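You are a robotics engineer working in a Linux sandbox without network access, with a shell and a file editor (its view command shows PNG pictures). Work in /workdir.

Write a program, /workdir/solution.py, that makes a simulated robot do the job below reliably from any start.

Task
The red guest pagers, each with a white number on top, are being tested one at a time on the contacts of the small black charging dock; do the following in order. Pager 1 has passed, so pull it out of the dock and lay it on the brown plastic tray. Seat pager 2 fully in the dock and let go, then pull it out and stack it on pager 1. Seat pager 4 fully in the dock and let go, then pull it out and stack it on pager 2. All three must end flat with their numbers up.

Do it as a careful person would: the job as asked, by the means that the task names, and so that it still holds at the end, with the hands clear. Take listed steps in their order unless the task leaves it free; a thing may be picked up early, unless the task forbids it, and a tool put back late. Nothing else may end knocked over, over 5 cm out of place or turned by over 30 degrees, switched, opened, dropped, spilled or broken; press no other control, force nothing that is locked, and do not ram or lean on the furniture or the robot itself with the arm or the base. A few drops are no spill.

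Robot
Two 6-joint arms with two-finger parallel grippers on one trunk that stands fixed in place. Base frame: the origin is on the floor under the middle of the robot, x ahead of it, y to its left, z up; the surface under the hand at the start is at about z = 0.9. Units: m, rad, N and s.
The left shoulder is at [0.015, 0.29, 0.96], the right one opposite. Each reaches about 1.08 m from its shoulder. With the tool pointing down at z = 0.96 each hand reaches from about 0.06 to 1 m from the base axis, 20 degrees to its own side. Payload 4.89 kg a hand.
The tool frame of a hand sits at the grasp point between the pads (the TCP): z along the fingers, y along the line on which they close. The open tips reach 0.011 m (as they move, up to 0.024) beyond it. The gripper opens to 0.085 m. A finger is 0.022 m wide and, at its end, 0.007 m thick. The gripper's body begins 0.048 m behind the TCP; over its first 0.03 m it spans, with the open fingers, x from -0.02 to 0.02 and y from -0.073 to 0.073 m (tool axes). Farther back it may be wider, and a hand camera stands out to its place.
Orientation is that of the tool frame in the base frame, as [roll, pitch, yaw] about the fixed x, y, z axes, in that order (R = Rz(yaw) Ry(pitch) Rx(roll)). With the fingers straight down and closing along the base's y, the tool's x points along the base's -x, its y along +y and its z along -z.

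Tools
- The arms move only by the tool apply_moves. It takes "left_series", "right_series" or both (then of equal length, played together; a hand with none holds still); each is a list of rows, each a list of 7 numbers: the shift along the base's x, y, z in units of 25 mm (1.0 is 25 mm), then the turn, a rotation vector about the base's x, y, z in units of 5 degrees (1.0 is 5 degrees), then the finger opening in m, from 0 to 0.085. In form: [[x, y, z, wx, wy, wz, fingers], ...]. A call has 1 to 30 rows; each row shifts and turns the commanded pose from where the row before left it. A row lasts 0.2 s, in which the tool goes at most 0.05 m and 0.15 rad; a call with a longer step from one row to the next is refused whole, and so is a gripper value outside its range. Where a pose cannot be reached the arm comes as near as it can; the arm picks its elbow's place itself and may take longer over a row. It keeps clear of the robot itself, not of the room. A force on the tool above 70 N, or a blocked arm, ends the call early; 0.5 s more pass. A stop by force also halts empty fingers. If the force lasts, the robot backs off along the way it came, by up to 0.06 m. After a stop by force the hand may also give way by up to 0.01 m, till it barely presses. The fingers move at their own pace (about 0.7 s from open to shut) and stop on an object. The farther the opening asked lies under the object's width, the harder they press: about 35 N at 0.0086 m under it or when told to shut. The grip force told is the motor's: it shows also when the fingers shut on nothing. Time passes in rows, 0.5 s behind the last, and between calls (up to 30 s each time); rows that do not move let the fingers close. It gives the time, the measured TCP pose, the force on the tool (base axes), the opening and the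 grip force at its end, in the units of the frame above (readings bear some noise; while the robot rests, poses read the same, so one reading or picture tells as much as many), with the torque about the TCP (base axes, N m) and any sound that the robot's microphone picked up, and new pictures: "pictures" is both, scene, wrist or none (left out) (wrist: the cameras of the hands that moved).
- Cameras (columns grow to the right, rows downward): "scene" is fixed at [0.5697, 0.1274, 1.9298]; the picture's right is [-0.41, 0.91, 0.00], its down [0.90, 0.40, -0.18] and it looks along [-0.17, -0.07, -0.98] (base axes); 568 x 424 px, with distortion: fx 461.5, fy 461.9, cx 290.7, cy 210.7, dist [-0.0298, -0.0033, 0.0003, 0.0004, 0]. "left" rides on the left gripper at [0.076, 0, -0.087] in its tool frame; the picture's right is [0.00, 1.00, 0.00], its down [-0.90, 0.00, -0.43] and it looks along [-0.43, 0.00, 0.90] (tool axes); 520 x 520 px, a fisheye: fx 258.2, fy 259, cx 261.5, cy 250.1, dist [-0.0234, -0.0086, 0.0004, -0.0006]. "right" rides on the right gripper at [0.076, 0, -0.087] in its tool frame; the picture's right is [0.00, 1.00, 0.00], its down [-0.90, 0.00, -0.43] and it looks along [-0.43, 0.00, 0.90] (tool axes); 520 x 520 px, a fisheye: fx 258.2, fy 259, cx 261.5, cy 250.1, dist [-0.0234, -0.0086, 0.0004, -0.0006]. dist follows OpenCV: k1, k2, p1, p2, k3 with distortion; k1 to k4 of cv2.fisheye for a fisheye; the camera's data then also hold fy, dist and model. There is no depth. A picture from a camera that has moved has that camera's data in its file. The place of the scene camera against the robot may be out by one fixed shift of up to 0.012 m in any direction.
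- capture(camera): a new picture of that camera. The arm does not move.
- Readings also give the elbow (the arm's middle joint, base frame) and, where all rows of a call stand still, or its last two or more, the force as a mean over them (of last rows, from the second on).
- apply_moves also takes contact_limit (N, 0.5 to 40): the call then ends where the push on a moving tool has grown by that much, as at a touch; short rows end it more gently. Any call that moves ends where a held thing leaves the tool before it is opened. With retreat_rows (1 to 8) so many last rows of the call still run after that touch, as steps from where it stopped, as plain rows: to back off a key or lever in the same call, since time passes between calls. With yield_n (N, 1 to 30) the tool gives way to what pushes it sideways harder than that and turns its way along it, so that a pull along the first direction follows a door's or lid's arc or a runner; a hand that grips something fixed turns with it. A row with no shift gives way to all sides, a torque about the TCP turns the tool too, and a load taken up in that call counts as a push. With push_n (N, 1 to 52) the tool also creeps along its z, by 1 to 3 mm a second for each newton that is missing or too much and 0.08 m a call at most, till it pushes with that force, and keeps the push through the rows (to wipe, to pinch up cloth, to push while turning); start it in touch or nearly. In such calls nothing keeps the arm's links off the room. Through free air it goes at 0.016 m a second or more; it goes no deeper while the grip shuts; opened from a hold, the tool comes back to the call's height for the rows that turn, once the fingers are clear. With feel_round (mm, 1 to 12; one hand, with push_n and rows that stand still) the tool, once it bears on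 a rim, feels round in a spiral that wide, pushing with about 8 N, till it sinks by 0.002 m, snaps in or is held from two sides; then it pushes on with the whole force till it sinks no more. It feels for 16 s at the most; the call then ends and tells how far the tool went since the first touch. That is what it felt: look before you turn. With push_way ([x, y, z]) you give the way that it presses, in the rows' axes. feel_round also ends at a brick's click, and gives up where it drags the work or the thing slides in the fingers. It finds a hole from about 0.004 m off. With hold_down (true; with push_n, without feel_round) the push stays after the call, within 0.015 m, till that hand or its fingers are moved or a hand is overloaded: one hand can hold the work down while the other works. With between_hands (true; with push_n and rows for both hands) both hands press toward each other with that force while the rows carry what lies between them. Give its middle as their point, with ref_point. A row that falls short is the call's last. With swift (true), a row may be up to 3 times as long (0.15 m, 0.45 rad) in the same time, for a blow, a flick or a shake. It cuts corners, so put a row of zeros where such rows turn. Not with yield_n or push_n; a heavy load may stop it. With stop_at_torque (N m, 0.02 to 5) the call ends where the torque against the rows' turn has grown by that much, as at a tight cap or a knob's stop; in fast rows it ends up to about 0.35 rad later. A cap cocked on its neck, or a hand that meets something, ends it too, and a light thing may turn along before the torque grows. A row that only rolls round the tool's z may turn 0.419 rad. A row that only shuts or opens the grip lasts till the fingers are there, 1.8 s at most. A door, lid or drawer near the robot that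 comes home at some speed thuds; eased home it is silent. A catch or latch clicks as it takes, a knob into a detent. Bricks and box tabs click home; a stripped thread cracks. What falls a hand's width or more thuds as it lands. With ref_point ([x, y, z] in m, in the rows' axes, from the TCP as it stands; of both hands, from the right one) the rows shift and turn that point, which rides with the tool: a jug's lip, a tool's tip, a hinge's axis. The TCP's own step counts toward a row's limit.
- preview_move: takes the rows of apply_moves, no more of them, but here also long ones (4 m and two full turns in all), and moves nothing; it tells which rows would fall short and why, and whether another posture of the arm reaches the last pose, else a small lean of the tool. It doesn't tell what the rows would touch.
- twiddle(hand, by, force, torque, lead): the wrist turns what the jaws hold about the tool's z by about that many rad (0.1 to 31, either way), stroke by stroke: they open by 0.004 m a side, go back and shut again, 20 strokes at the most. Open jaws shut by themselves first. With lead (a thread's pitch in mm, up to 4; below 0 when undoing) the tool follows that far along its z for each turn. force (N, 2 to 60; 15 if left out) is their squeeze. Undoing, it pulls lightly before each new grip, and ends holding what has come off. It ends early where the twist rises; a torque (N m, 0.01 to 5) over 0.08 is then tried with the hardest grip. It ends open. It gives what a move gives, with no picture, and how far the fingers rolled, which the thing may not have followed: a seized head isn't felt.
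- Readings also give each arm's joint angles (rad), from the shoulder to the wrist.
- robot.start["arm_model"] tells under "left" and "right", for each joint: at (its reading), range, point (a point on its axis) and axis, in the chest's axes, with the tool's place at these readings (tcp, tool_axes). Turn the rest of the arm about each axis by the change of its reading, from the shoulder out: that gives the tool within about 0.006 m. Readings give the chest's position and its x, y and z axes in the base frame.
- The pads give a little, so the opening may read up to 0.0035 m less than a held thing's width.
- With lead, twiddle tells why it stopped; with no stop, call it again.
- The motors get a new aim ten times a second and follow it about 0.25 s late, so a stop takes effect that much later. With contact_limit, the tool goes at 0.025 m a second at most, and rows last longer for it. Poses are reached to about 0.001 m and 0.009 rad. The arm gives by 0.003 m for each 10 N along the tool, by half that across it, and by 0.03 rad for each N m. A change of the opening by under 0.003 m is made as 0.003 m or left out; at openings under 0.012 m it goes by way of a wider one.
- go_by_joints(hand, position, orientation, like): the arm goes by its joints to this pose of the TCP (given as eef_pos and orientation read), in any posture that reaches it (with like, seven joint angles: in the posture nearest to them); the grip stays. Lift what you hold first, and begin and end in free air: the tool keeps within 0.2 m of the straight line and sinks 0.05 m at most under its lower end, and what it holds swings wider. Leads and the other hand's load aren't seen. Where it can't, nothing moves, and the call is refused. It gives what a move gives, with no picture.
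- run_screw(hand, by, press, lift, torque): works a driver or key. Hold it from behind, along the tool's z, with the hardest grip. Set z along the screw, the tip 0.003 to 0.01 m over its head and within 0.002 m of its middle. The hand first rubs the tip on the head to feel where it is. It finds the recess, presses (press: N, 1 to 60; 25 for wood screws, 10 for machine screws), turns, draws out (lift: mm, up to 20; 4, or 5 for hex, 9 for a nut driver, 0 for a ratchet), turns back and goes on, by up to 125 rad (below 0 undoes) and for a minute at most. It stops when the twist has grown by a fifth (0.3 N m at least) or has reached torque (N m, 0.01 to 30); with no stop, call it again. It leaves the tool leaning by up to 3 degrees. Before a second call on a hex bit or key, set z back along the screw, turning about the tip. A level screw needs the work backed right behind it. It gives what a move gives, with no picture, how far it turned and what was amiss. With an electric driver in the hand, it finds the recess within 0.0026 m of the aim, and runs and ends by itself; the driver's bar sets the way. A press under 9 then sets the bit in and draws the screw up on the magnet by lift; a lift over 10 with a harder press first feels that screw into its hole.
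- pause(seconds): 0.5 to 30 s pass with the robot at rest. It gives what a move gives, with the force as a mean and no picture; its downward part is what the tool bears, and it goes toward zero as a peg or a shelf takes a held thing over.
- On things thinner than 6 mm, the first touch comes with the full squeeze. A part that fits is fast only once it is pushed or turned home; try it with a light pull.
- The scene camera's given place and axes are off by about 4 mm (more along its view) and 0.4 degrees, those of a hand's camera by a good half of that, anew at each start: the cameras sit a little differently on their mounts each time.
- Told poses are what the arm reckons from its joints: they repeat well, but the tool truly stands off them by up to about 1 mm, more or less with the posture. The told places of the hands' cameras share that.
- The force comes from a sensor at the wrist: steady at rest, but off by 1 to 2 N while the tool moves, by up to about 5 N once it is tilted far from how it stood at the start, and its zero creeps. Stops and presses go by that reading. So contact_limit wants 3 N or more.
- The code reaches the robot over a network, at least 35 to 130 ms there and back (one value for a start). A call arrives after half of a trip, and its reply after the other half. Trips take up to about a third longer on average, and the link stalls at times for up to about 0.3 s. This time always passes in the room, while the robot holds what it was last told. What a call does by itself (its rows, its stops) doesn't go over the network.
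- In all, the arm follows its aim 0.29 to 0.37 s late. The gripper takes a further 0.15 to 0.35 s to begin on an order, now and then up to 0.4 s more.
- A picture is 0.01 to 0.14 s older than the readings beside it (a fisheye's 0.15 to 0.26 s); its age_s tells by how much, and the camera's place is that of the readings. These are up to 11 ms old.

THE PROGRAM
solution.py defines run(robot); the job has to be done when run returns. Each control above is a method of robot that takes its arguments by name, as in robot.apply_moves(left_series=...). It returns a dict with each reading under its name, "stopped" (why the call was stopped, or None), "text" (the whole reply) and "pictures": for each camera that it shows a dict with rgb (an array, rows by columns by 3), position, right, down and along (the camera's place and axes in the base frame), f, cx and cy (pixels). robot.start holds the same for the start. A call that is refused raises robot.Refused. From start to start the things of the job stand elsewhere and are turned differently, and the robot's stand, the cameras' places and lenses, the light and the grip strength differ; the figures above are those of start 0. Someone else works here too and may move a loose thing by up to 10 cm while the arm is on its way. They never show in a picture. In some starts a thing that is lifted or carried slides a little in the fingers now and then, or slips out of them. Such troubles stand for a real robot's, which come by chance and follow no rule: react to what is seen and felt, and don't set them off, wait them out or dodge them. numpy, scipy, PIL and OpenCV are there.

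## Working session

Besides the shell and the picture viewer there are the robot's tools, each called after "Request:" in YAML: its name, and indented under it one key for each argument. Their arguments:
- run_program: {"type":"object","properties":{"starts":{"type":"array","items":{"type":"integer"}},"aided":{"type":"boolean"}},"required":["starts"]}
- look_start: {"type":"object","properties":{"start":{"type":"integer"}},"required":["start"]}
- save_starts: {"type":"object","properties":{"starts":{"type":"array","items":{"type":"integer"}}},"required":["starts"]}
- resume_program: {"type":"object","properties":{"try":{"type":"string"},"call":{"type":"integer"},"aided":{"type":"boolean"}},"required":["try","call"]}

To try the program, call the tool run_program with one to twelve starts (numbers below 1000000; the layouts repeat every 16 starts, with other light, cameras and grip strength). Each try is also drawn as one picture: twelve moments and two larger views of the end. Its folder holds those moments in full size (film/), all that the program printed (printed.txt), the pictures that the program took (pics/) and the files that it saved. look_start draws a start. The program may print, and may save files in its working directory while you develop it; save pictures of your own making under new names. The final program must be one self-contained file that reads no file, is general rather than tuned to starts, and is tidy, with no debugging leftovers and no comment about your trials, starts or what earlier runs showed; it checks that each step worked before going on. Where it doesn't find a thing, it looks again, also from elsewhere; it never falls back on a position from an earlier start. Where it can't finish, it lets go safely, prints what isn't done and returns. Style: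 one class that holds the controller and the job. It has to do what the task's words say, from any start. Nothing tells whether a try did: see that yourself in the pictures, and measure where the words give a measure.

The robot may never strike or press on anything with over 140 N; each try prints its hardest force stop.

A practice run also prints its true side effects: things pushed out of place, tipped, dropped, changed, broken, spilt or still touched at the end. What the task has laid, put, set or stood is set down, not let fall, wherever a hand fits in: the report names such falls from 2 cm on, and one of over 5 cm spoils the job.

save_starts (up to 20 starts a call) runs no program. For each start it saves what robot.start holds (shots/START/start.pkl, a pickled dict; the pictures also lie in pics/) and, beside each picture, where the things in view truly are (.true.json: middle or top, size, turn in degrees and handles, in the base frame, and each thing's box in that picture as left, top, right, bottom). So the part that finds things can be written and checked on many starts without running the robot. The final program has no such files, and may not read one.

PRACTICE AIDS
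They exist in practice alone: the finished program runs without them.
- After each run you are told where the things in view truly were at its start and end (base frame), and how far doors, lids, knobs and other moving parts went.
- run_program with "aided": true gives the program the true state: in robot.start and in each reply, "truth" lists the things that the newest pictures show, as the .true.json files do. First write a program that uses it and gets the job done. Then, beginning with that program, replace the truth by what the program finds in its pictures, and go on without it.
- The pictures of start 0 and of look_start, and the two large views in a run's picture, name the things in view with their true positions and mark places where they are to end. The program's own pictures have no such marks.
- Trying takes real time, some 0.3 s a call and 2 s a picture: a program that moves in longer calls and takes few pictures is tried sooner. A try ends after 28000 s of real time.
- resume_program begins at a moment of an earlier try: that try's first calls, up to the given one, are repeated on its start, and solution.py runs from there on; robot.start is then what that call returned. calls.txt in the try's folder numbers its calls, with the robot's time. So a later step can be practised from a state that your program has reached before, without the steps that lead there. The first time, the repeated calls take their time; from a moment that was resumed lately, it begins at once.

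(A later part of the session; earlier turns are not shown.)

```bash
cd /workdir && sed -n 420,880p job.py
```

```text
        spokes = list(product((-0.024, -0.008, 0.008, 0.024), (0.041, 0.044, 0.047, 0.05, 0.053), (0.004,)))
        points = np.array([place(pose @ quarter, spokes) for quarter in QUARTERS]).reshape(16, 5, 3)
        pixels = self.project(view, points)
        black = (self.sample(view.rgb, pixels).max(-1) < 85) & (self.sample(view.red, pixels) < 20)
        return np.mean((black & self.visible(view, points)).any(1))

    def scan(self, views):
        """All pagers that far views show: their poses, numbers if legible, and dark surrounds."""
        sightings = []
        for view in views:
            for patch in self.red_patches(view):
                pose, share = max((self.fit([view], patch @ turn(z=a), ON_PLANE, (.015, .008, .004, .002))
                                   for a in (0, np.pi / 4)), key=lambda result: result[1])
                pose = pose if share > 0.5 else patch
                number, pose, match = self.read_number([view], pose)
                sightings.append(SimpleNamespace(pose=pose, share=share, number=number, match=match,
                                                 dark=self.dark_surround(view, pose) * (share > 0.4)))
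        found = []
        while sightings:
            best = max(sightings, key=lambda s: s.share)
            same = [s for s in sightings if apart(s.pose, best.pose) < 0.05]
            sightings = [s for s in sightings if apart(s.pose, best.pose) >= 0.05]
            legible = max(same, key=lambda s: s.match)
            found.append(SimpleNamespace(pose=best.pose, share=best.share, number=legible.number,
                                         match=legible.match, dark=max(s.dark for s in same)))
        return found

    def find_tray(self, views):
        """Lays the tray's rectangle over what the views show as brown; False if there is too little."""
        brown, bare = np.zeros((2, *GRID.shape[:2]), bool)
        for view in views:
            rgb, shown = self.from_above(view, GRID, self.level + TRAY_HIGH / 2)
            r, g, b = np.moveaxis(rgb, -1, 0)
            brown |= shown & (r > 70) & (r - b > 0.36 * r) & (g - b > 0.25 * (r - b))
            bare |= shown & (r > 80) & (np.abs(r - b) < 0.22 * r)
        evidence = np.float32(np.where(brown, 1, np.where(bare, -1, -0.1)))
        offsets = np.moveaxis(np.mgrid[-34:35, -34:35] * CELL, 0, -1)
        best = (0.3, None)
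        for yaw in np.radians(np.arange(0, 180, 2)):
            within = TRAY_OUTER / 2 - np.abs(offsets @ turn(z=yaw)[:2, :2])
            kernel = np.float32(np.clip(within / CELL + 0.5, 0, 1).prod(-1))
            score = cv2.filter2D(evidence, -1, kernel / kernel.sum(), borderType=cv2.BORDER_CONSTANT)
            cell = np.unravel_index(score.argmax(), score.shape)
            if score[cell] > best[0]:
                best = (score[cell], flat(*GRID[cell], self.level + TRAY_FLOOR, yaw))
        if best[1] is not None:
            self.tray = best[1]
        return best[1] is not None

    def on_tray(self, pose, margin):
        """Whether a pager's footprint lies on the tray's floor."""
        corners = place(np.linalg.inv(self.tray) @ pose, PAGER_POINTS)[:, :2]
        return np.all(np.abs(corners) <= TRAY_INNER / 2 - margin)

    def stroke_seeds(self, view, number, near):
        """Level poses at which the picture resembles the number."""
        grid = near[:2, 3] + np.moveaxis(np.mgrid[-100:101, -100:101] / 1000, 0, -1)
        seeds = []
        for z in self.level + THICK * np.array([1, 1.7, 2.4, 3.1]):
            red = np.clip(self.from_above(view, grid, z)[0] @ np.float32([1, -2, 1]), 0, 90)
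            for yaw in np.radians(np.arange(0, 360, 10)):
                stencil = np.full((45, 45), 255, np.uint8)
                cv2.fillPoly(stencil, [np.int32(16 * (22 + np.array(o) @ turn(z=-yaw)[:2, :2][:, ::-1]))
                                       for o in DIGITS[number]], 0, cv2.LINE_AA, 4)
                score = cv2.matchTemplate(red, np.float32(stencil), cv2.TM_CCOEFF_NORMED)
                i, j = np.unravel_index(score.argmax(), score.shape)
                seeds.append((score[i, j], flat(*grid[i + 22, j + 22], z - THICK / 2, yaw)))
        return [pose for score, pose in sorted(seeds, key=lambda s: -s[0])[:4] if score > 0.45]

    def refine(self, views, pose, others, number=None, reaches=(0.012, 0.007)):
        """Fits a pager from a rough pose and reads it; the score grows with both."""
        pose, share = self.fit(views, pose, LEVEL, reaches, number, others)
        pose, share = self.fit(views, pose, ANY_WAY, (*reaches, .004, .002, .0015), number, others)
        number, pose, match = self.read_number(views, pose) if share > 0.2 else (None, pose, 0.0)
        if number:
            pose, share = self.fit(views, pose, ANY_WAY, (.002, .0015, .001), number, others)
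            match = max(self.stroke_match(view, number, pose) for view in views)
        lowest = place(pose, PAGER_SHAPE)[:, 2].min() - self.level
        possible = -0.008 < lowest < 4 * THICK and share > 0.2
        return SimpleNamespace(pose=pose, number=number, score=(share + match) * possible)

    def seeds(self, views, near, wanted):
        """Rough poses to fit a pager from, the likeliest first, with its number and the reaches."""
        number, pose, _ = self.read_number(views, near)
        if number:
            yield pose, number, (0.004,)
        yield near, None, (0.006, 0.004)
        patches = [p for p in self.red_patches(views[-1], self.other_pagers(wanted)) if beside(p, near) < 0.08]
        for patch in patches:
            yield patch, None, (0.012, 0.007)
        for view in views[::-1]:
            for pose in self.stroke_seeds(view, wanted, near):
                yield self.fit([view], pose, ON_PLANE, (.003, .002), wanted)[0], wanted, (.008, .006)
        for patch, yaw in product(patches, np.radians(np.arange(0, 180, 30))):
            centre = shift(*patch[:2, 3], self.level + WIDE / 2)
            yield centre @ turn(z=yaw) @ turn(x=np.pi / 2), None, (0.02, 0.014, 0.007)

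    def recognise(self, views, near, wanted):
        """The wanted or an unread pager around a place, however it lies, or None; notes other ones."""
        best = SimpleNamespace(score=0.5, pose=None)
        for pose, number, reaches in self.seeds(views, near, wanted):
            others = self.other_pagers(wanted)
            result = self.refine(views, pose, others, number, reaches)
            if result.number not in (None, wanted):
                if result.score > READ and result.number != self.held:
                    self.pagers[result.number] = self.rested(views, result, self.other_pagers(result.number))
                    self.read_close.add(result.number)
            elif result.score > best.score and beside(result.pose, near) < 0.1 \
                    and (result.number or all(apart(result.pose, other) > 0.018 for other in others)):
                best = result
                if best.score > (1.5 if best.number else 0.92):
                    break
        if best.pose is None:
            return None
        best.pose = self.rested(views, best, self.other_pagers(wanted))
        return best

    def rested(self, views, result, others):
        """A fitted pose made exact if the pager lies flat on the counter, tray, dock or a stack."""
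        pose, number = result.pose, result.number
        if abs(pose[2, 2]) < np.cos(np.radians(6)):
            return pose
        upright = pose if pose[2, 2] > 0 else pose @ turn(x=np.pi)
        level, _ = self.fit(views, flat(*pose[:3, 3], yaw_of(upright)), LEVEL, (.002, .0015, .001),
                            number, others)
        floor = self.level + THICK / 2
        if self.dock is not None and beside(level, self.dock) < 0.01:
            floor += DOCK_FLOOR
        elif self.on_tray(level, -0.012):
            floor += TRAY_FLOOR
        z = floor + THICK * max(0, round((level[2, 3] - floor) / THICK))
        if abs(level[2, 3] - z) < 0.0035:
            ray = level[:3, 3] - np.mean([view.eye for view in views], 0)
            level[:3, 3] += ray * (z - level[2, 3]) / ray[2]
        return level if pose[2, 2] > 0 else level @ turn(x=np.pi)

    def other_pagers(self, number):
        return [pose for other, pose in self.pagers.items() if other not in (number, self.held)]

    def lamp_lit(self, view, dock):
        spots = np.array(list(product((-0.001, 0, 0.001), (-0.001, 0, 0.001), (0,))))
        lamp, twin = (np.median(self.sample(view.rgb[..., 0], self.project(view, place(dock, p + spots))))
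                      for p in DOCK_LAMPS)
        return lamp > 150 and lamp > 1.6 * twin

    # ---- What is in the way

    def carve(self, view):
        """Counts for each voxel the views that see it, and those that see something light through it."""
        cells = GRID[::2, ::2]
        points = np.array([np.dstack([cells, np.full(cells.shape[:2], self.level + z)]) for z in LAYERS])
        shown = self.visible(view, points)
        bright = self.sample(view.rgb.max(-1), self.project(view, points))
        if shown[0].any():
            limit = np.clip(0.5 * np.median(bright[0][shown[0]]), 55, 90)
            self.views_of_voxel += shown
            self.views_through_voxel += shown & (bright > limit)

    def clutter(self):
        """Heights over the counter of the dark things that stand on it."""
        solid = self.views_through_voxel < 0.3 * self.views_of_voxel
        heights = (solid * (LAYERS[:, None, None] + 0.005)).max(0) * solid[:2].any(0)
        heights = cv2.morphologyEx(heights, cv2.MORPH_OPEN, np.ones((3, 3)))
        heights = np.kron(heights, np.ones((2, 2)))
        heights[np.linalg.norm(GRID - self.dock[:2, 3], axis=-1) < 0.1] = 0
        return heights

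    def terrain(self, without=None):
        """Two maps of heights in the base frame: the job's own things, and the clutter."""
        known = np.full(GRID.shape[:2], self.level)
        boxes = [(self.dock, DOCK_WIDE, DOCK_WIDE, DOCK_HIGH),
                 (self.tray @ shift(z=TRAY_HIGH / 2 - TRAY_FLOOR), *TRAY_OUTER, TRAY_HIGH)]
        boxes += [(pose, WIDE, WIDE, THICK) for pose in self.other_pagers(without) + self.patches]
        for pose, *size in boxes:
            steps = [np.linspace(-s / 2, s / 2, int(s / 0.003) + 2) for s in size]
            points = place(pose, np.stack(np.meshgrid(*steps), -1).reshape(-1, 3))
            np.maximum.at(known, self.cells(points), points[:, 2])
        return known, self.level + self.clutter() * (known == self.level)

    @staticmethod
    def cells(points):
        index = np.round((points[..., :2] - GRID[0, 0]) / CELL).astype(int)
        return tuple(np.moveaxis(np.clip(index, 0, np.array(GRID.shape[:2]) - 1), -1, 0))

    def depth_in(self, heights, points):
        return np.max(heights[self.cells(points)] - points[..., 2])

    # ---- What an arm can reach

    def arm_geometry(self, hand):
        model = self.robot.start["arm_model"][hand]
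        point, axis = np.array(model["point"]), np.array(model["axis"])

        def across(a, b):
            return np.linalg.norm(np.cross(point[b] - point[a], axis[1]))

        return SimpleNamespace(
            base=point[0] + self.robot.start["chest position"], length=across(1, 3) + across(3, 4),
            offset=abs((point[5] - point[0]) @ axis[1]), link=abs((point[6] - point[5]) @ axis[5]),
            hand=abs((model["tcp"] - point[5]) @ axis[6]))

    def reach(self, hand, tool):
        """The length of arm left over at a pose (below 0: out of reach), and the wrist's joints."""
        arm = self.arms[hand]
        wrist = tool[:3, 3] - arm.hand * tool[:3, 2]
        way = wrist - arm.base
        distance = np.hypot(way[0], way[1])
        if distance < 2 * arm.offset:
            return -1.0, None
        heading = np.arctan2(way[1], way[0]) + SIDE[hand] * np.arcsin(arm.offset / distance)
        normal = np.array([-np.sin(heading), np.cos(heading), 0])
        link = np.cross(tool[:3, 2], normal)
        if np.linalg.norm(link) < 0.5:
            return -1.0, None
        link /= np.linalg.norm(link)
        if link @ tool[:3, 0] > np.cos(np.radians(30)) or abs(swing_and_yaw(tool)[2]) > 2.9:
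            return -1.0, None
        forearm_end = wrist - arm.link * link + SIDE[hand] * arm.offset * normal
        return arm.length - np.linalg.norm(forearm_end - arm.base), np.array([wrist, forearm_end])

    def pose_cost(self, hand, tool, terrain):
        """Infinite out of reach; else it grows near the end of the reach and near other things."""
        spare, joints = self.reach(hand, tool)
        if spare < 0.004:
            return np.inf
        points = np.vstack([place(tool, HAND_POINTS), joints - [0, 0, 0.075]])
        known, clutter = (max(0, self.depth_in(heights, points)) for heights in terrain)
        return 150 * max(0, 0.02 - spare) + 2500 * known + 200 * clutter

    # ---- Moving

    def tool(self, hand=None):
        hand = hand or self.hand
        pose = shift(*self.reading[f"{hand}_eef_pos"])
        pose[:3, :3] = Rotation.from_euler("xyz", self.reading[f"{hand}_orientation"]).as_matrix()
        return pose

    def move(self, poses, hand=None, step=0.03, touch=None):
        """Goes straight from pose to pose; False if the arm was stopped or fell short."""
        hand = hand or self.hand
        rows, last = [], self.aim[hand]
        for pose in poses:
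            way = pose[:3, 3] - last[:3, 3]
            spin = Rotation.from_matrix(pose[:3, :3] @ last[:3, :3].T).as_rotvec()
            count = int(max(np.linalg.norm(way) / step, np.linalg.norm(spin) / 0.13)) + 1
            rows += [[*way / count / 0.025, *np.degrees(spin) / count / 5, self.fingers[hand]]] * count
            last = pose
        rows += [[0] * 6 + [self.fingers[hand]]] * (0 if touch else 2)
        limit = {"contact_limit": touch} if touch else {}
        for k in range(0, len(rows), 30):
            self.reading = self.robot.apply_moves(**{f"{hand}_series": rows[k:k + 30]}, **limit)
            if self.reading["stopped"]:
                break
        tool = self.tool(hand)
        arrived = not self.reading["stopped"] and apart(tool, last) < 0.004 \
            and angle_between(tool, last) < 0.04
        self.aim[hand] = last if arrived else tool
        return arrived

    def set_fingers(self, opening):
        self.fingers[self.hand] = opening
        self.reading = self.robot.apply_moves(**{f"{self.hand}_series": [[0] * 6 + [opening]] * 2})

    def holds(self):
        return abs(self.reading[f"{self.hand}_opening"] - WIDE) < 0.005 \
            and self.reading[f"{self.hand}_grasp_force"] > 8

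    def room_to_slide(self):
        """The room to leave under a held pager, which may slide down as far as the fingers overlap it."""
        return 0.01 + np.clip(THICK / 2 + TIP_SHUT - abs(self.grasp[2, 3]), SHALLOW, DEEP)

    def route(self, start, end, terrain):
        """The corners of a short way that avoids tall things and, with a load, all things."""
        heights = np.maximum(*terrain) - self.level
        tall = distance_transform_edt(terrain[1] < self.level + 0.055) * CELL
        cost = 1 + 60 * np.clip((0.11 - tall) / 0.04, 0, 2)
        if self.held is not None:
            low = distance_transform_edt(heights < TRAY_HIGH + 0.004) * CELL
            cost += 5 * np.clip((0.07 - low) / 0.025, 0, 1)
            cost += 5 * np.clip(distance_transform_edt(~self.counter) * CELL / 0.03, 0, 2)
        lower, upper = np.minimum(start, end) - 0.12, np.maximum(start, end) + [0.01, 0.12]
        nodes = [p for p in product(*[np.arange(a, b, 0.03) for a, b in zip(lower, upper)])
                 if self.reach(self.hand, pointing_down(*p, self.level + 0.1))[0] > 0.01]
        nodes = np.array([start, end] + nodes)
        ways = nodes[None] - nodes[:, None]
        legs = sum(cost[self.cells(nodes[:, None] + t * ways)] for t in (np.arange(20) + 0.5) / 20)
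        lengths = np.linalg.norm(ways, axis=-1)
        legs = lengths * legs / 20 + 0.02 * (lengths > 0)
        total = legs[0][:, None] + legs + legs[1][None]
        first, second = np.unravel_index(total.argmin(), total.shape)
        return nodes[[0, first, second, 1]]

    def travel(self, goal):
        """Takes the working hand to a pose: round tall things and just over low ones."""
        start, terrain = self.aim[self.hand], self.terrain()
        corners = self.route(start[:2, 3], goal[:2, 3], terrain)
        run = np.r_[0, np.cumsum(np.linalg.norm(np.diff(corners, axis=0), axis=1) + 1e-6)]
        angles = swing_and_yaw(start), swing_and_yaw(goal)
        step = 0.035 if self.held is None else 0.025
        count = int(max(run[-1] / (0.9 * step), np.linalg.norm(angles[1] - angles[0]) / 0.12)) + 1
        body, lowest, room = HAND_POINTS, goal[2, 3], CLEAR
        if self.held is not None:
            body = np.vstack([body, place(np.linalg.inv(self.grasp), PAGER_POINTS)])
            lowest, room = self.level, self.room_to_slide()
        heights = maximum_filter(np.maximum(*terrain), 5)
        poses, needed = [], []
        for t in np.linspace(0, 1, count + 1):
            lean_x, lean_y, yaw = angles[0] + t * (angles[1] - angles[0])
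            x, y = (np.interp(t * run[-1], run, c) for c in corners.T)
            z = start[2, 3] + t * (goal[2, 3] - start[2, 3])
            poses.append(shift(x, y, z) @ turn(lean_x, lean_y) @ pointing_down(0, 0, 0, yaw))
            needed.append(max(lowest, z + self.depth_in(heights, place(poses[-1], body)) + room - 0.002))
        for pose, z in zip(poses, maximum_filter1d(needed, 3)):
            while pose[2, 3] < z and self.reach(self.hand, shift(z=0.002) @ pose)[0] > 0.003:
                pose[2, 3] += 0.002
        if poses[0][2, 3] < start[2, 3] + 0.001:
            poses.pop(0)
        if poses[-1][2, 3] < goal[2, 3] + 0.01:
            return self.move(poses[:-1] + [goal], step=step)
        return self.move(poses, step=step) and self.move([goal], touch=6)

    def back_off(self, distance):
        """Draws the tool back along its fingers, as far as the arm reaches."""
        tool = self.aim[self.hand]
        while distance > 0.01 and self.reach(self.hand, tool @ shift(z=-distance))[0] < 0.002:
            distance -= 0.004
        return self.move([tool @ shift(z=-distance)], step=0.015)

    def lookout(self, hand):
        return pointing_down(0.47, 0.18 * SIDE[hand], self.level + 0.32)

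    def park(self, hand):
        """Takes a hand up and out to its own side, clear of the work and of the scene camera's view."""
        if hand == self.hand:
            if self.dock is not None:
                self.travel(self.lookout(hand))
            self.hand = None
        x, y, _ = self.aim[hand][:3, 3]
        self.move([pointing_down(x, y, self.level + 0.34),
                   pointing_down(0.3, 0.55 * SIDE[hand], self.level + 0.4)], hand, step=0.045)

    def use(self, hand):
        """Makes this the working hand, with the other one parked."""
        if hand != self.hand:
            if self.hand:
                self.park(self.hand)
            self.hand = hand
            self.move([self.lookout(hand)], step=0.045)
        if self.dock is not None:
            if hand not in self.dock_by_hand:
                self.dock_by_hand[hand] = self.measure_dock()
            self.dock = self.dock_by_hand[hand]

    # ---- Looking around

    def survey(self):
        """Looks over the counter from one place after another; yields the pagers seen so far."""
        if self.hand:
            self.park(self.hand)
        views = [self.look("scene")]
        self.carve(views[0])
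        for hand in HANDS[::-1]:
            self.use(hand)
            for x, y in ((0.0, 0.0), (0.1, -0.12 * SIDE[hand])):
                self.move([shift(x, y, -x) @ self.lookout(hand)])
                views.append(self.look())
                self.find_tray(views)
                yield self.scan(views)

    def first_look(self):
        """Finds the dock by the pager in it, the tray and the other pagers."""
        for camera, picture in self.robot.start["pictures"].items():
            view = self.make_view(camera, picture)
            if camera in HANDS:
                self.carve(view)
        for hand in HANDS:
            self.park(hand)
        for found in self.survey():
            found = [pager for pager in found if pager.share > 0.5]
            docked = max(found, key=lambda pager: pager.dark, default=None)
            if self.tray is not None and docked and docked.dark > 0.6 and len(found) > len(TO_TEST):
                break
        else:
            if self.tray is None or not docked or docked.dark < 0.4:
                raise RuntimeError("the dock or the tray is nowhere to be seen")
        x, y = docked.pose[:2, 3]
        yaw = (yaw_of(docked.pose) + np.pi / 4) % (np.pi / 2) - np.pi / 4
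        self.dock = flat(x, y, self.level + DOCK_HIGH / 2, yaw)
        self.note([pager for pager in found if pager is not docked])
        self.pagers[PASSED] = flat(x, y, self.level + DOCK_FLOOR + THICK / 2, yaw)
        self.read_close.add(PASSED)
        places = np.array([pose[:3, 3] for pose in [self.tray] + [pager.pose for pager in found]])
        self.counter = cv2.fillConvexPoly(np.zeros(GRID.shape[:2], np.uint8), cv2.convexHull(
            np.int32(self.cells(places)[::-1]).T.copy()), 1) > 0
        over_dock = pointing_down(x, y, self.level + 0.085)
        self.use(max(HANDS, key=lambda hand: min(self.reach(hand, over_dock)[0], 0.02) + 0.005 * (hand == self.hand)))

    def note(self, found):
        """Remembers what far views show, but for pagers known to be there already."""
        self.patches = []
        for pager in sorted(found, key=lambda pager: pager.match):
            if any(beside(pose, pager.pose) < 0.04 for pose in self.pagers.values()):
                continue
            if pager.number and pager.number not in self.read_close:
                self.pagers[pager.number] = pager.pose
            else:
                self.patches.append(pager.pose)

    def sight_dock(self, yaw):
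        """A close view of the dock with the hand at this yaw, and the dock's pose in it; or None."""
        for back, up in ((0.0, 0.085), (0.02, 0.1), (0.05, 0.09), (0.08, 0.1), (0.12, 0.1)):
            tool = pointing_down(self.dock[0, 3] - back, self.dock[1, 3], self.level + up, yaw)
            if self.reach(self.hand, tool)[0] < 0.006:
                continue
            self.travel(tool)
            view, pose = self.look(), self.dock
            if not self.dock_by_hand:
                pose, _ = self.fit([view], shift(z=SEATED) @ pose, LEVEL, (0.02, 0.012, 0.007, 0.004))
                pose = shift(z=-SEATED) @ pose
            pose, share = self.fit([view], pose, LEVEL, (.006, .004, .002, .0015, .001), dock=True)
            if share > 0.7 and apart(pose, self.dock) < 0.05:
                return view, pose
        return None

    def measure_dock(self):
        """The dock's pose. Seeing it with the hand turned two ways also sets the hand's camera right."""
        sightings = [s for s in (self.sight_dock(np.pi / 2), self.sight_dock(0.0)) if s]
        if not sightings:
            if not self.dock_by_hand:
                raise RuntimeError("the dock can't be made out from close by")
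            return self.dock
        view, pose = sightings[-1]
        if not self.dock_by_hand:
            self.lamp_works = self.lamp_lit(view, pose)
            self.feel_level(pose)
        rows = [np.c_[np.eye(3, 2), -view.tool[:3, :3]] for view, _ in sightings]
        rows.append(0.1 * np.c_[np.zeros((2, 2)), view.axes[:, :2].T @ view.tool[:3, :3]])
        z = self.level + DOCK_HIGH / 2
        seen = [pose[:3, 3] - [0, 0, z] for _, pose in sightings] + [np.zeros(2)]
        x, y, *error = np.linalg.lstsq(np.vstack(rows), np.concatenate(seen), rcond=None)[0]
        self.mount_error[self.hand] = np.array(error)
        return flat(x, y, z, yaw_of(pose))

    def feel_level(self, dock):
        """Lowers the open fingertips onto the dock's rim to check the counter's height."""
        tool = pointing_down(*dock[:2, 3], dock[2, 3] + DOCK_HIGH / 2 + TIP_OPEN, yaw_of(dock))
        self.move([shift(z=HOVER) @ tool])
        self.move([shift(z=-0.01) @ tool], step=0.004, touch=4)
        rise = self.tool()[2, 3] - TIP_OPEN - DOCK_HIGH - self.level
        if abs(self.tool()[2, 3] - tool[2, 3]) < 0.008 and abs(rise) > 0.002:
            self.level += rise
            for pose in [self.tray, *self.pagers.values(), *self.patches]:
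                pose[2, 3] += rise
        self.back_off(0.04)

    def viewpoint(self, near, views):
        """A hand and a pose from which to look at a place, away from the earlier views."""
        terrain = self.terrain()
        x, y, z = near[:3, 3]
        best = (np.inf, None, None)
        for hand, yaw, beyond, up in product(HANDS, np.radians(np.arange(-135, 136, 45)),
```

```bash
cd /workdir && sed -n 880,1339p job.py
```

```text
        for hand, yaw, beyond, up in product(HANDS, np.radians(np.arange(-135, 136, 45)),
                                             (0.045, 0.0, -0.04), (0.09, 0.13)):
            if hand == self.hand and not views and abs(yaw) < 0.1:
                yaw = (yaw_of(near) + np.pi / 4) % (np.pi / 2) - np.pi / 4
            tool = pointing_down(x, y, z + up, yaw) @ shift(x=-beyond)
            eye = place(tool, CAMERA)
            cost = self.pose_cost(hand, shift(z=-0.015) @ tool, terrain) + 12 * (hand != self.hand) \
                + abs(yaw) + 40 * up + 30 * abs(beyond - 0.045) * (len(views) < 2) \
                + sum(150 * max(0, 0.1 - np.linalg.norm((eye - view.eye)[:2])) for view in views)
            if cost < best[0] and self.reach(hand, tool)[0] > 0.004:
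                best = (cost, hand, tool)
        return best[1:]

    def examine(self, near, wanted):
        """Looks closely at a place until the pager there is read; True if it is the wanted one."""
        expected = self.pagers.get(wanted) if wanted in self.read_close else None
        views, best = [], None
        for _ in range(5):
            hand, tool = self.viewpoint(near, views)
            if hand is None:
                break
            self.use(hand)
            self.travel(tool)
            views.append(self.look())
            result = self.recognise(views[-3:], near, wanted)
            if len(views) > 1 and (result is None or result.score < READ):
                result = self.recognise(views[-1:], near, wanted) or result
            if result is None:
                patches = self.red_patches(views[-1], self.other_pagers(wanted))
                if all(beside(patch, near) > 0.06 for patch in patches):
                    break
                continue
            if expected is not None and not result.number and result.score > 0.7 \
                    and apart(result.pose, expected) < 0.008 and tilt_of(expected) < 0.1 < result.pose[2, 2]:
                result.number, result.pose, result.score = wanted, turned_like(result.pose, expected), READ
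            if best is None or result.score > best.score - 0.25:
                best, near = result, result.pose
            if best.score >= READ and (tilt_of(near) < 1e-3 or len(views) > 1):
                break
        self.patches = [pose for pose in self.patches if beside(pose, near) > 0.05]
        if best is not None and (best.number or best.score > 0.75 and abs(best.pose[2, 2]) > 0.9):
            face_down = not best.number and best.pose[2, 2] > 0
            self.pagers[wanted] = best.pose @ turn(x=np.pi * face_down)
            self.read_close.add(wanted)
        elif wanted in self.pagers and not self.lying_on(wanted):
            del self.pagers[wanted]
            self.read_close.discard(wanted)
        if wanted not in self.pagers and views:
            for patch in self.red_patches(views[-1], self.other_pagers(wanted) + self.patches):
                if 0.05 < beside(patch, near) < 0.25:
                    self.patches.insert(0, patch)
        return wanted in self.pagers

    def lying_on(self, number):
        """The pagers that lie on this one or lean on it."""
        pager = self.pagers[number]
        return [other for other, pose in self.pagers.items() if number in self.read_close
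                and beside(pose, pager) < WIDE and pose[2, 3] > pager[2, 3] + 0.006 and other != self.held]

    def find(self, number):
        """Fixes a pager's pose: where it was last, at other red patches, then after a new survey."""
        if number in self.pagers and self.examine(self.pagers[number], number):
            return
        surveys = self.survey()
        while True:
            for _ in range(6):
                near = self.pagers.get(number, self.patches[0] if self.patches else None)
                if near is not None and self.examine(near, number):
                    return
            found = next(surveys, None)
            if found is None:
                raise RuntimeError(f"pager {number} is nowhere to be seen")
            self.pagers = {n: pose for n, pose in self.pagers.items() if n in self.set_down}
            self.read_close &= self.set_down
            self.note(found)

    # ---- Choosing grasps and places

    @staticmethod
    def grasp_pose(quarter, lean, depth, along):
        """The tool in a pager's frame, its lowest fingertip corner that deep below the nearer face."""
        face = np.sign(np.cos(lean))
        tip = TIP_SHUT * abs(np.cos(lean)) + FINGER * abs(np.sin(lean))
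        return quarter @ shift(along, 0, face * (THICK / 2 - depth + tip)) @ turn(y=np.pi + lean)

    def best_goal(self, hand, grasp, goals, terrain):
        """The cheapest of the goals (cost, pager's pose) for a pager held like this."""
        best = (np.inf, None)
        for cost, goal in sorted(goals, key=lambda goal: goal[0]):
            if cost >= best[0]:
                break
            tool = goal @ grasp
            cost += self.pose_cost(hand, tool, terrain) + abs(swing_and_yaw(tool)[2]) \
                + 6 * tilt_of(tool @ turn(y=np.pi))
            if cost < best[0]:
                cost += self.pose_cost(hand, shift(z=HOVER) @ tool, terrain)
                best = min(best, (cost, goal), key=lambda option: option[0])
        return best

    def plan(self, number, goals, leans):
        """The cheapest hand and grasp for taking a pager to one of the goals."""
        pager, terrain = self.pagers[number], self.terrain(number)
        at_dock = min(apart(pose, self.dock) for pose in (pager, goals[0][1])) < 0.04
        options = []
        for hand, quarter, lean, along in product(HANDS, QUARTERS, np.radians(leans), (0, -.016, .016)):
            for depth in (SHALLOW,) if at_dock and len(leans) < 9 else (DEEP, SHALLOW):
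                grasp = self.grasp_pose(quarter, lean, depth, along)
                tool = pager @ grasp
                if tool[2, 2] > -0.5:
                    continue
                cost = self.pose_cost(hand, tool, terrain) + 4 * (hand != self.hand) + 250 * abs(along) \
                    + self.pose_cost(hand, tool @ shift(z=-HOVER), terrain) + 20 * abs(np.sin(lean)) \
                    + abs(swing_and_yaw(tool)[2]) + 6 * tilt_of(tool @ turn(y=np.pi)) \
                    + (2 + 20 * abs(np.sin(lean))) * (depth == SHALLOW) \
                    + sum(6 for miss in self.missed if apart(tool, miss) < 0.015 and angle_between(tool, miss) < 0.4)
                options.append((cost, hand, grasp))
        best = SimpleNamespace(cost=np.inf, hand=self.hand, grasp=None)
        for cost, hand, grasp in sorted(options, key=lambda option: option[0]):
            if cost >= best.cost:
                break
            cost += self.best_goal(hand, grasp, goals, terrain)[0]
            if cost < best.cost:
                best = SimpleNamespace(cost=cost, hand=hand, grasp=grasp)
        return best

    def dock_goals(self):
        return [(0, self.dock @ shift(z=SEATED) @ quarter) for quarter in QUARTERS]

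    def tray_goals(self):
        """Places on the tray, the middle first, and those at which one hand reaches a full stack."""
        goals = []
        for u, v in product(np.arange(-3, 4) * 0.02, np.arange(-1, 2) * 0.015):
            pose = self.tray @ shift(u, v, THICK / 2)
            top = pointing_down(*pose[:2, 3], pose[2, 3] + len(TO_TEST) * THICK + 2 * HOVER)
            spare = max(min(self.reach(hand, tool)[0] for tool in
                            (top, pointing_down(*self.dock[:2, 3], self.level + 0.075))) for hand in HANDS)
            if all(beside(pose, other) > 0.1 for other in self.other_pagers(PASSED)):
                cost = 40 * abs(u) + 120 * abs(v) + 300 * np.clip(0.012 - spare, 0, 0.03)
                goals += [(cost, pose @ quarter) for quarter in QUARTERS]
        return goals

    def stack_goals(self, below):
        return [(0, self.pagers[below] @ shift(z=THICK) @ quarter) for quarter in QUARTERS]

    def spare_goals(self, number):
        """Free places on the counter that both hands reach; a pager on its face goes on edge first."""
        pager = self.pagers[number]
        room = distance_transform_edt(np.maximum(*self.terrain(number)) < self.level + 0.003) * CELL
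        room = np.minimum(room, 0.04 + distance_transform_edt(self.counter) * CELL)
        spots = sorted((15 * np.linalg.norm(spot - pager[:2, 3]) + 200 * max(0, 0.1 - r), *spot)
                       for spot, r in zip(GRID[::6, ::6].reshape(-1, 2), room[::6, ::6].ravel())
                       if r > 0.06 and all(self.reach(hand, pointing_down(*spot, self.level + 0.1))[0] > 0.02
                                           for hand in HANDS))
        rests = [shift(z=THICK / 2)]
        if pager[2, 2] < -0.5:
            rests = [shift(z=WIDE / 2) @ turn(x=np.pi / 2) @ quarter for quarter in QUARTERS]
        return [(cost, flat(x, y, self.level, yaw) @ rest) for cost, x, y in spots[:3]
                for yaw in np.radians(np.arange(0, 360, 30)) for rest in rests]

    # ---- Taking and putting

    def check_grasp(self, view):
        """Measures how the pager sits in the fingers; False if it isn't seen there."""
        expected = view.tool @ np.linalg.inv(self.grasp)
        others = [pose for pose in self.other_pagers(self.held) if apart(pose, expected) < 0.2]
        axis, results = view.tool[:3, 1], []
        for slide, pitch in ((0, 0), (0.008, 0), (0.008, 0.25), (0.008, -0.25), (0.014, 0.35), (0.014, -0.35)):
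            seed = shift(*expected[:3, 3] - [0, 0, slide]) @ turn(*pitch * axis) @ shift(*-expected[:3, 3]) @ expected
            number, turned, _ = self.read_number([view], seed)
            results.append(self.refine([view], turned, others, number, (0.004,) if number else (0.008, 0.006)))
            if results[-1].score > (1.6 if results[-1].number else 0.9):
                break
        best = max(results, key=lambda result: result.score)
        if best.score < FITTED or best.number not in (None, self.held) or apart(best.pose, expected) > 0.03:
            return False
        pose = turned_like(best.pose, expected)
        pitch = Rotation.from_matrix(pose[:3, :3] @ expected[:3, :3].T).as_rotvec() @ axis
        pitch *= abs(pitch) > np.radians(4)
        pose[:3, :3] = (turn(*pitch * axis) @ expected)[:3, :3]
        self.grasp = np.linalg.inv(pose) @ view.tool
        return True

    def take(self, number, grasp):
        """Grips a pager and lifts it; False if it has moved or isn't held afterwards."""
        pager = self.pagers[number]
        self.missed.append(pager @ grasp)
        if not self.travel(pager @ grasp @ shift(z=-HOVER)):
            return False
        result = self.recognise([self.look()], pager, number)
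        if result is None:
            return False
        if result.score > (READ if result.number else 0.75):
            seen = turned_like(result.pose, pager)
            if apart(seen, pager) > 0.008 or angle_between(seen, pager) > 0.15:
                self.pagers[number] = seen
                return False
            if tilt_of(pager) < 1e-3 and tilt_of(seen) < 1e-3:
                pager = self.pagers[number] = seen
        tool = pager @ grasp
        self.move([tool @ shift(z=-0.014), tool], step=0.005, touch=5)
        if apart(self.tool(), tool) < 0.004:
            self.set_fingers(SHUT)
            if self.holds():
                self.held, self.grasp = number, grasp
                self.set_down.discard(number)
                if self.check_grasp(self.look()) and apart(self.grasp, grasp) < 0.008:
                    self.missed = []
                    foot = place(pager, PAGER_POINTS)[:, 2].min()
                    lift = max(self.room_to_slide(), self.level + DOCK_HIGH + CLEAR - foot)
                    self.move([shift(z=lift) @ tool], step=0.01)
                    return self.still_held()
        self.let_go()
        return False

    def still_held(self):
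        """Keeps track of the held pager; if it has fallen, clears the hand and forgets how it lies."""
        pager = self.pagers[self.held] = self.tool() @ np.linalg.inv(self.grasp)
        if self.holds():
            return True
        print(f"Pager {self.held} slipped out of the fingers.")
        under = self.terrain()[0][self.cells(place(pager, PAGER_POINTS))].max()
        self.pagers[self.held] = flat(*pager[:2, 3], under + THICK / 2, yaw_of(pager))
        self.read_close.discard(self.held)
        self.held = None
        self.back_off(0.03)
        self.set_fingers(OPEN)
        return False

    def let_go(self):
        self.held = None
        self.set_fingers(OPEN)
        self.back_off(0.045)

    def carry(self, goal):
        """Carries the held pager to a pose of its own; False if it fell or didn't get there."""
        self.travel(goal @ self.grasp)
        return self.still_held() and apart(self.pagers[self.held], goal) < 0.006

    def put(self, goal, rim=0.0):
        """Lowers the held pager onto its goal by touch and lets go; False if it doesn't get there."""
        over = rim + self.room_to_slide()
        for _ in range(3):
            if not self.carry(shift(z=over) @ goal):
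                return False
            grasp = self.grasp
            self.check_grasp(self.look())
            if self.reach(self.hand, shift(z=over) @ goal @ self.grasp)[0] < 0.002:
                self.grasp = grasp
            tool = goal @ self.grasp
            self.move([shift(z=over - 0.002) @ tool], step=0.01)
            for force in (5, 9):
                if self.holds():
                    self.move([shift(z=-0.008) @ tool], step=0.004, touch=force)
                if self.tool()[2, 3] < tool[2, 3] + 0.004:
                    break
            if not self.still_held():
                return False
            if self.tool()[2, 3] < tool[2, 3] + 0.006:
                self.pagers[self.held] = goal
                self.set_down.add(self.held)
                self.let_go()
                return True
            self.move([shift(z=over) @ tool], step=0.01)
        return False

    def put_aside(self):
        """Lays the held pager on a free place, or else lowers it where it is."""
        number = self.held
        goal = self.best_goal(self.hand, self.grasp, self.spare_goals(number), self.terrain())[1]
        if goal is None or not self.put(goal):
            if self.held is not None:
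                self.move([shift(z=-0.15) @ self.aim[self.hand]], step=0.005, touch=5)
                if self.still_held():
                    self.let_go()
        self.set_down.discard(number)
        self.read_close.discard(number)

    def fetch(self, number, goals):
        """Takes a pager such that it can go to a goal; lays it aside first where that isn't possible."""
        leans = (0, -5, 5, -10, 10)
        if number in self.pagers and self.pagers[number][2, 2] > 0.9 and goals():
            self.use(self.plan(number, goals(), leans).hand)
        self.find(number)
        if not goals():
            return False
        plan = self.plan(number, goals(), leans)
        if plan.cost > 30:
            spare = self.spare_goals(number)
            detour = self.plan(number, spare, [a for a in range(-180, 180, 10) if not 60 < abs(a) < 120]) \
                if spare else None
            if detour and detour.cost + 12 < plan.cost:
                self.use(detour.hand)
                if self.take(number, detour.grasp):
                    self.put_aside()
                return False
        if plan.grasp is None:
            raise RuntimeError(f"no hand can take pager {number} where it has to go")
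        self.use(plan.hand)
        return self.take(number, plan.grasp)

    def deliver(self, goals, rim=0.0):
        pager = self.pagers[self.held]
        goals = [(cost + 3 * angle_between(goal, pager), goal) for cost, goal in goals]
        goal = self.best_goal(self.hand, self.grasp, goals, self.terrain())[1]
        return goal is not None and self.put(goal, rim)

    def halt_before(self, goals):
        """Carries the pager to beside a goal and checks the grasp; gives the view from there, or None."""
        terrain, options = self.terrain(), []
        for cost, goal in goals:
            tool = goal @ self.grasp
            ahead = tool[:3, 0] * [1, 1, 0] / np.linalg.norm(tool[:2, 0])
            halt = shift(*-0.09 * ahead) @ goal
            halt[2, 3] = self.level + DOCK_HIGH + CLEAR + THICK / 2
            cost += self.best_goal(self.hand, self.grasp, [(0, goal)], terrain)[0] \
                + self.pose_cost(self.hand, halt @ self.grasp, terrain) \
                + 12 * apart(halt, self.pagers[self.held]) + 15 * (halt[0, 3] < goal[0, 3] - 0.04)
            options.append((cost, halt))
        cost, halt = min(options, key=lambda option: option[0], default=(np.inf, None))
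        if cost == np.inf or not self.carry(halt):
            return None
        view = self.look()
        self.check_grasp(view)
        return view

    # ---- The job

    def is_seated(self, number):
        """Looks whether the pager lies flat on the dock's floor, and whether the lamp agrees."""
        seated = self.dock_goals()[0][1]
        tool = pointing_down(*seated[:2, 3], seated[2, 3] + 0.0215 + HOVER, yaw_of(self.dock))
        if angle_between(self.aim[self.hand], tool) > 0.3:
            self.travel(tool)
        self.robot.pause(seconds=1.0)
        view = self.look()
        result = self.recognise([view], self.pagers[number], number)
        if result is None:
            return False
        self.pagers[number] = result.pose
        if self.lamp_works:
            return self.lamp_lit(view, self.dock) and apart(result.pose, seated) < 0.009
        return abs(result.pose[2, 3] - seated[2, 3]) < 0.003 and apart(result.pose, seated) < 0.007

    def seat(self, number):
        for _ in range(14):
            if self.fetch(number, self.dock_goals):
                if self.deliver(self.dock_goals(), DOCK_HIGH - DOCK_FLOOR) and self.is_seated(number):
                    return
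                if self.held is not None:
                    self.put_aside()
        raise RuntimeError(f"pager {number} doesn't go into the dock")

    def in_place(self, number, below):
        """Whether a pager was set down, number up, on the tray or squarely on the one below."""
        if number not in self.set_down or number not in self.pagers or tilt_of(self.pagers[number]) > 0.1:
            return False
        pager = self.pagers[number]
        if below is None:
            return self.on_tray(pager, -0.004) and abs(pager[2, 3] - self.tray[2, 3] - THICK / 2) < 0.005
        way = (pager - self.pagers[below])[:3, 3]
        return np.linalg.norm(way[:2]) < 0.009 and abs(way[2] - THICK) < 0.005

    def look_at_tray(self, view):
        return self.find_tray([view, self.look("scene")])

    def lay_on_tray(self):
        for _ in range(3):
            tray = self.tray
            view = self.halt_before(self.tray_goals())
            if view is None or not self.look_at_tray(view):
                return False
            if apart(tray, self.tray) < 0.03:
                return self.deliver(self.tray_goals(), TRAY_HIGH - TRAY_FLOOR) and self.look_at_tray(self.look())
        return False

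    def lay_on_stack(self, lower):
        """Looks at the stack's top from beside it, then lays the held pager on it."""
        below = lower[-1]
        for _ in range(3):
            top = self.pagers[below]
            view = self.halt_before(self.stack_goals(below))
            result = view and self.recognise([view], top, below)
            if result is None or result.score < FITTED:
                return False
            self.pagers[below] = result.pose
            moved = apart(result.pose, top) > 0.012
            if moved:
                self.look_at_tray(view)
            if self.next_move(lower):
                return False
            if not moved:
                return self.deliver(self.stack_goals(below))
        return False

    def next_move(self, numbers):
        """The next pager to move for this stack and the pagers to go under it (None: it goes aside)."""
        for k, number in enumerate(numbers):
            below = numbers[k - 1] if k else None
            if self.in_place(number, below):
                continue
            for later in (n for n in numbers[:k:-1] if n in self.pagers):
                pose = self.pagers[later]
                on_it = number in self.pagers and later in self.lying_on(number)
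                if on_it or (beside(pose, self.pagers[below]) < 0.085 if k else self.on_tray(pose, -0.03)):
                    return later, None
            return number, numbers[:k]
        return None

    def stack(self, numbers):
        """Builds or mends the stack of these pagers, the first on the tray."""
        for _ in range(24):
            move = self.next_move(numbers)
            if move is None:
                return
            number, lower = move

            def goals():
                if self.next_move(numbers) != move:
                    return []
                if lower is None:
                    return self.spare_goals(number)
                return self.stack_goals(lower[-1]) if lower else self.tray_goals()

            if not self.fetch(number, goals):
                continue
            if lower is None:
                self.put_aside()
            elif self.lay_on_stack(lower) if lower else self.lay_on_tray():
                self.find(number)
            elif self.held is not None:
                self.put_aside()
                if lower:
                    self.find(lower[-1])
                self.look_at_tray(self.look())
        raise RuntimeError(f"pager {numbers[-1]} doesn't stay in its place on the tray")

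    def run(self):
        stacked = [PASSED]
        steps = [(f"lay pager {PASSED} on the tray", self.stack, list(stacked))]
        for number in TO_TEST:
            stacked.append(number)
            steps += [(f"seat pager {number} in the dock", self.seat, number),
                      (f"stack pager {number} on pager {stacked[-2]}", self.stack, list(stacked))]
        try:
            self.first_look()
            while steps:
                text, action, argument = steps[0]
                action(argument)
                print(f"Done: {text}.")
                steps.pop(0)
        except Exception as trouble:
            print(f"Stopped, because {trouble}. Not done: {'; '.join(step[0] for step in steps)}.")
            if self.held is not None:
                self.put_aside()
        if self.hand:
            self.park(self.hand)


def run(robot):
    PagerJob(robot).run()
```

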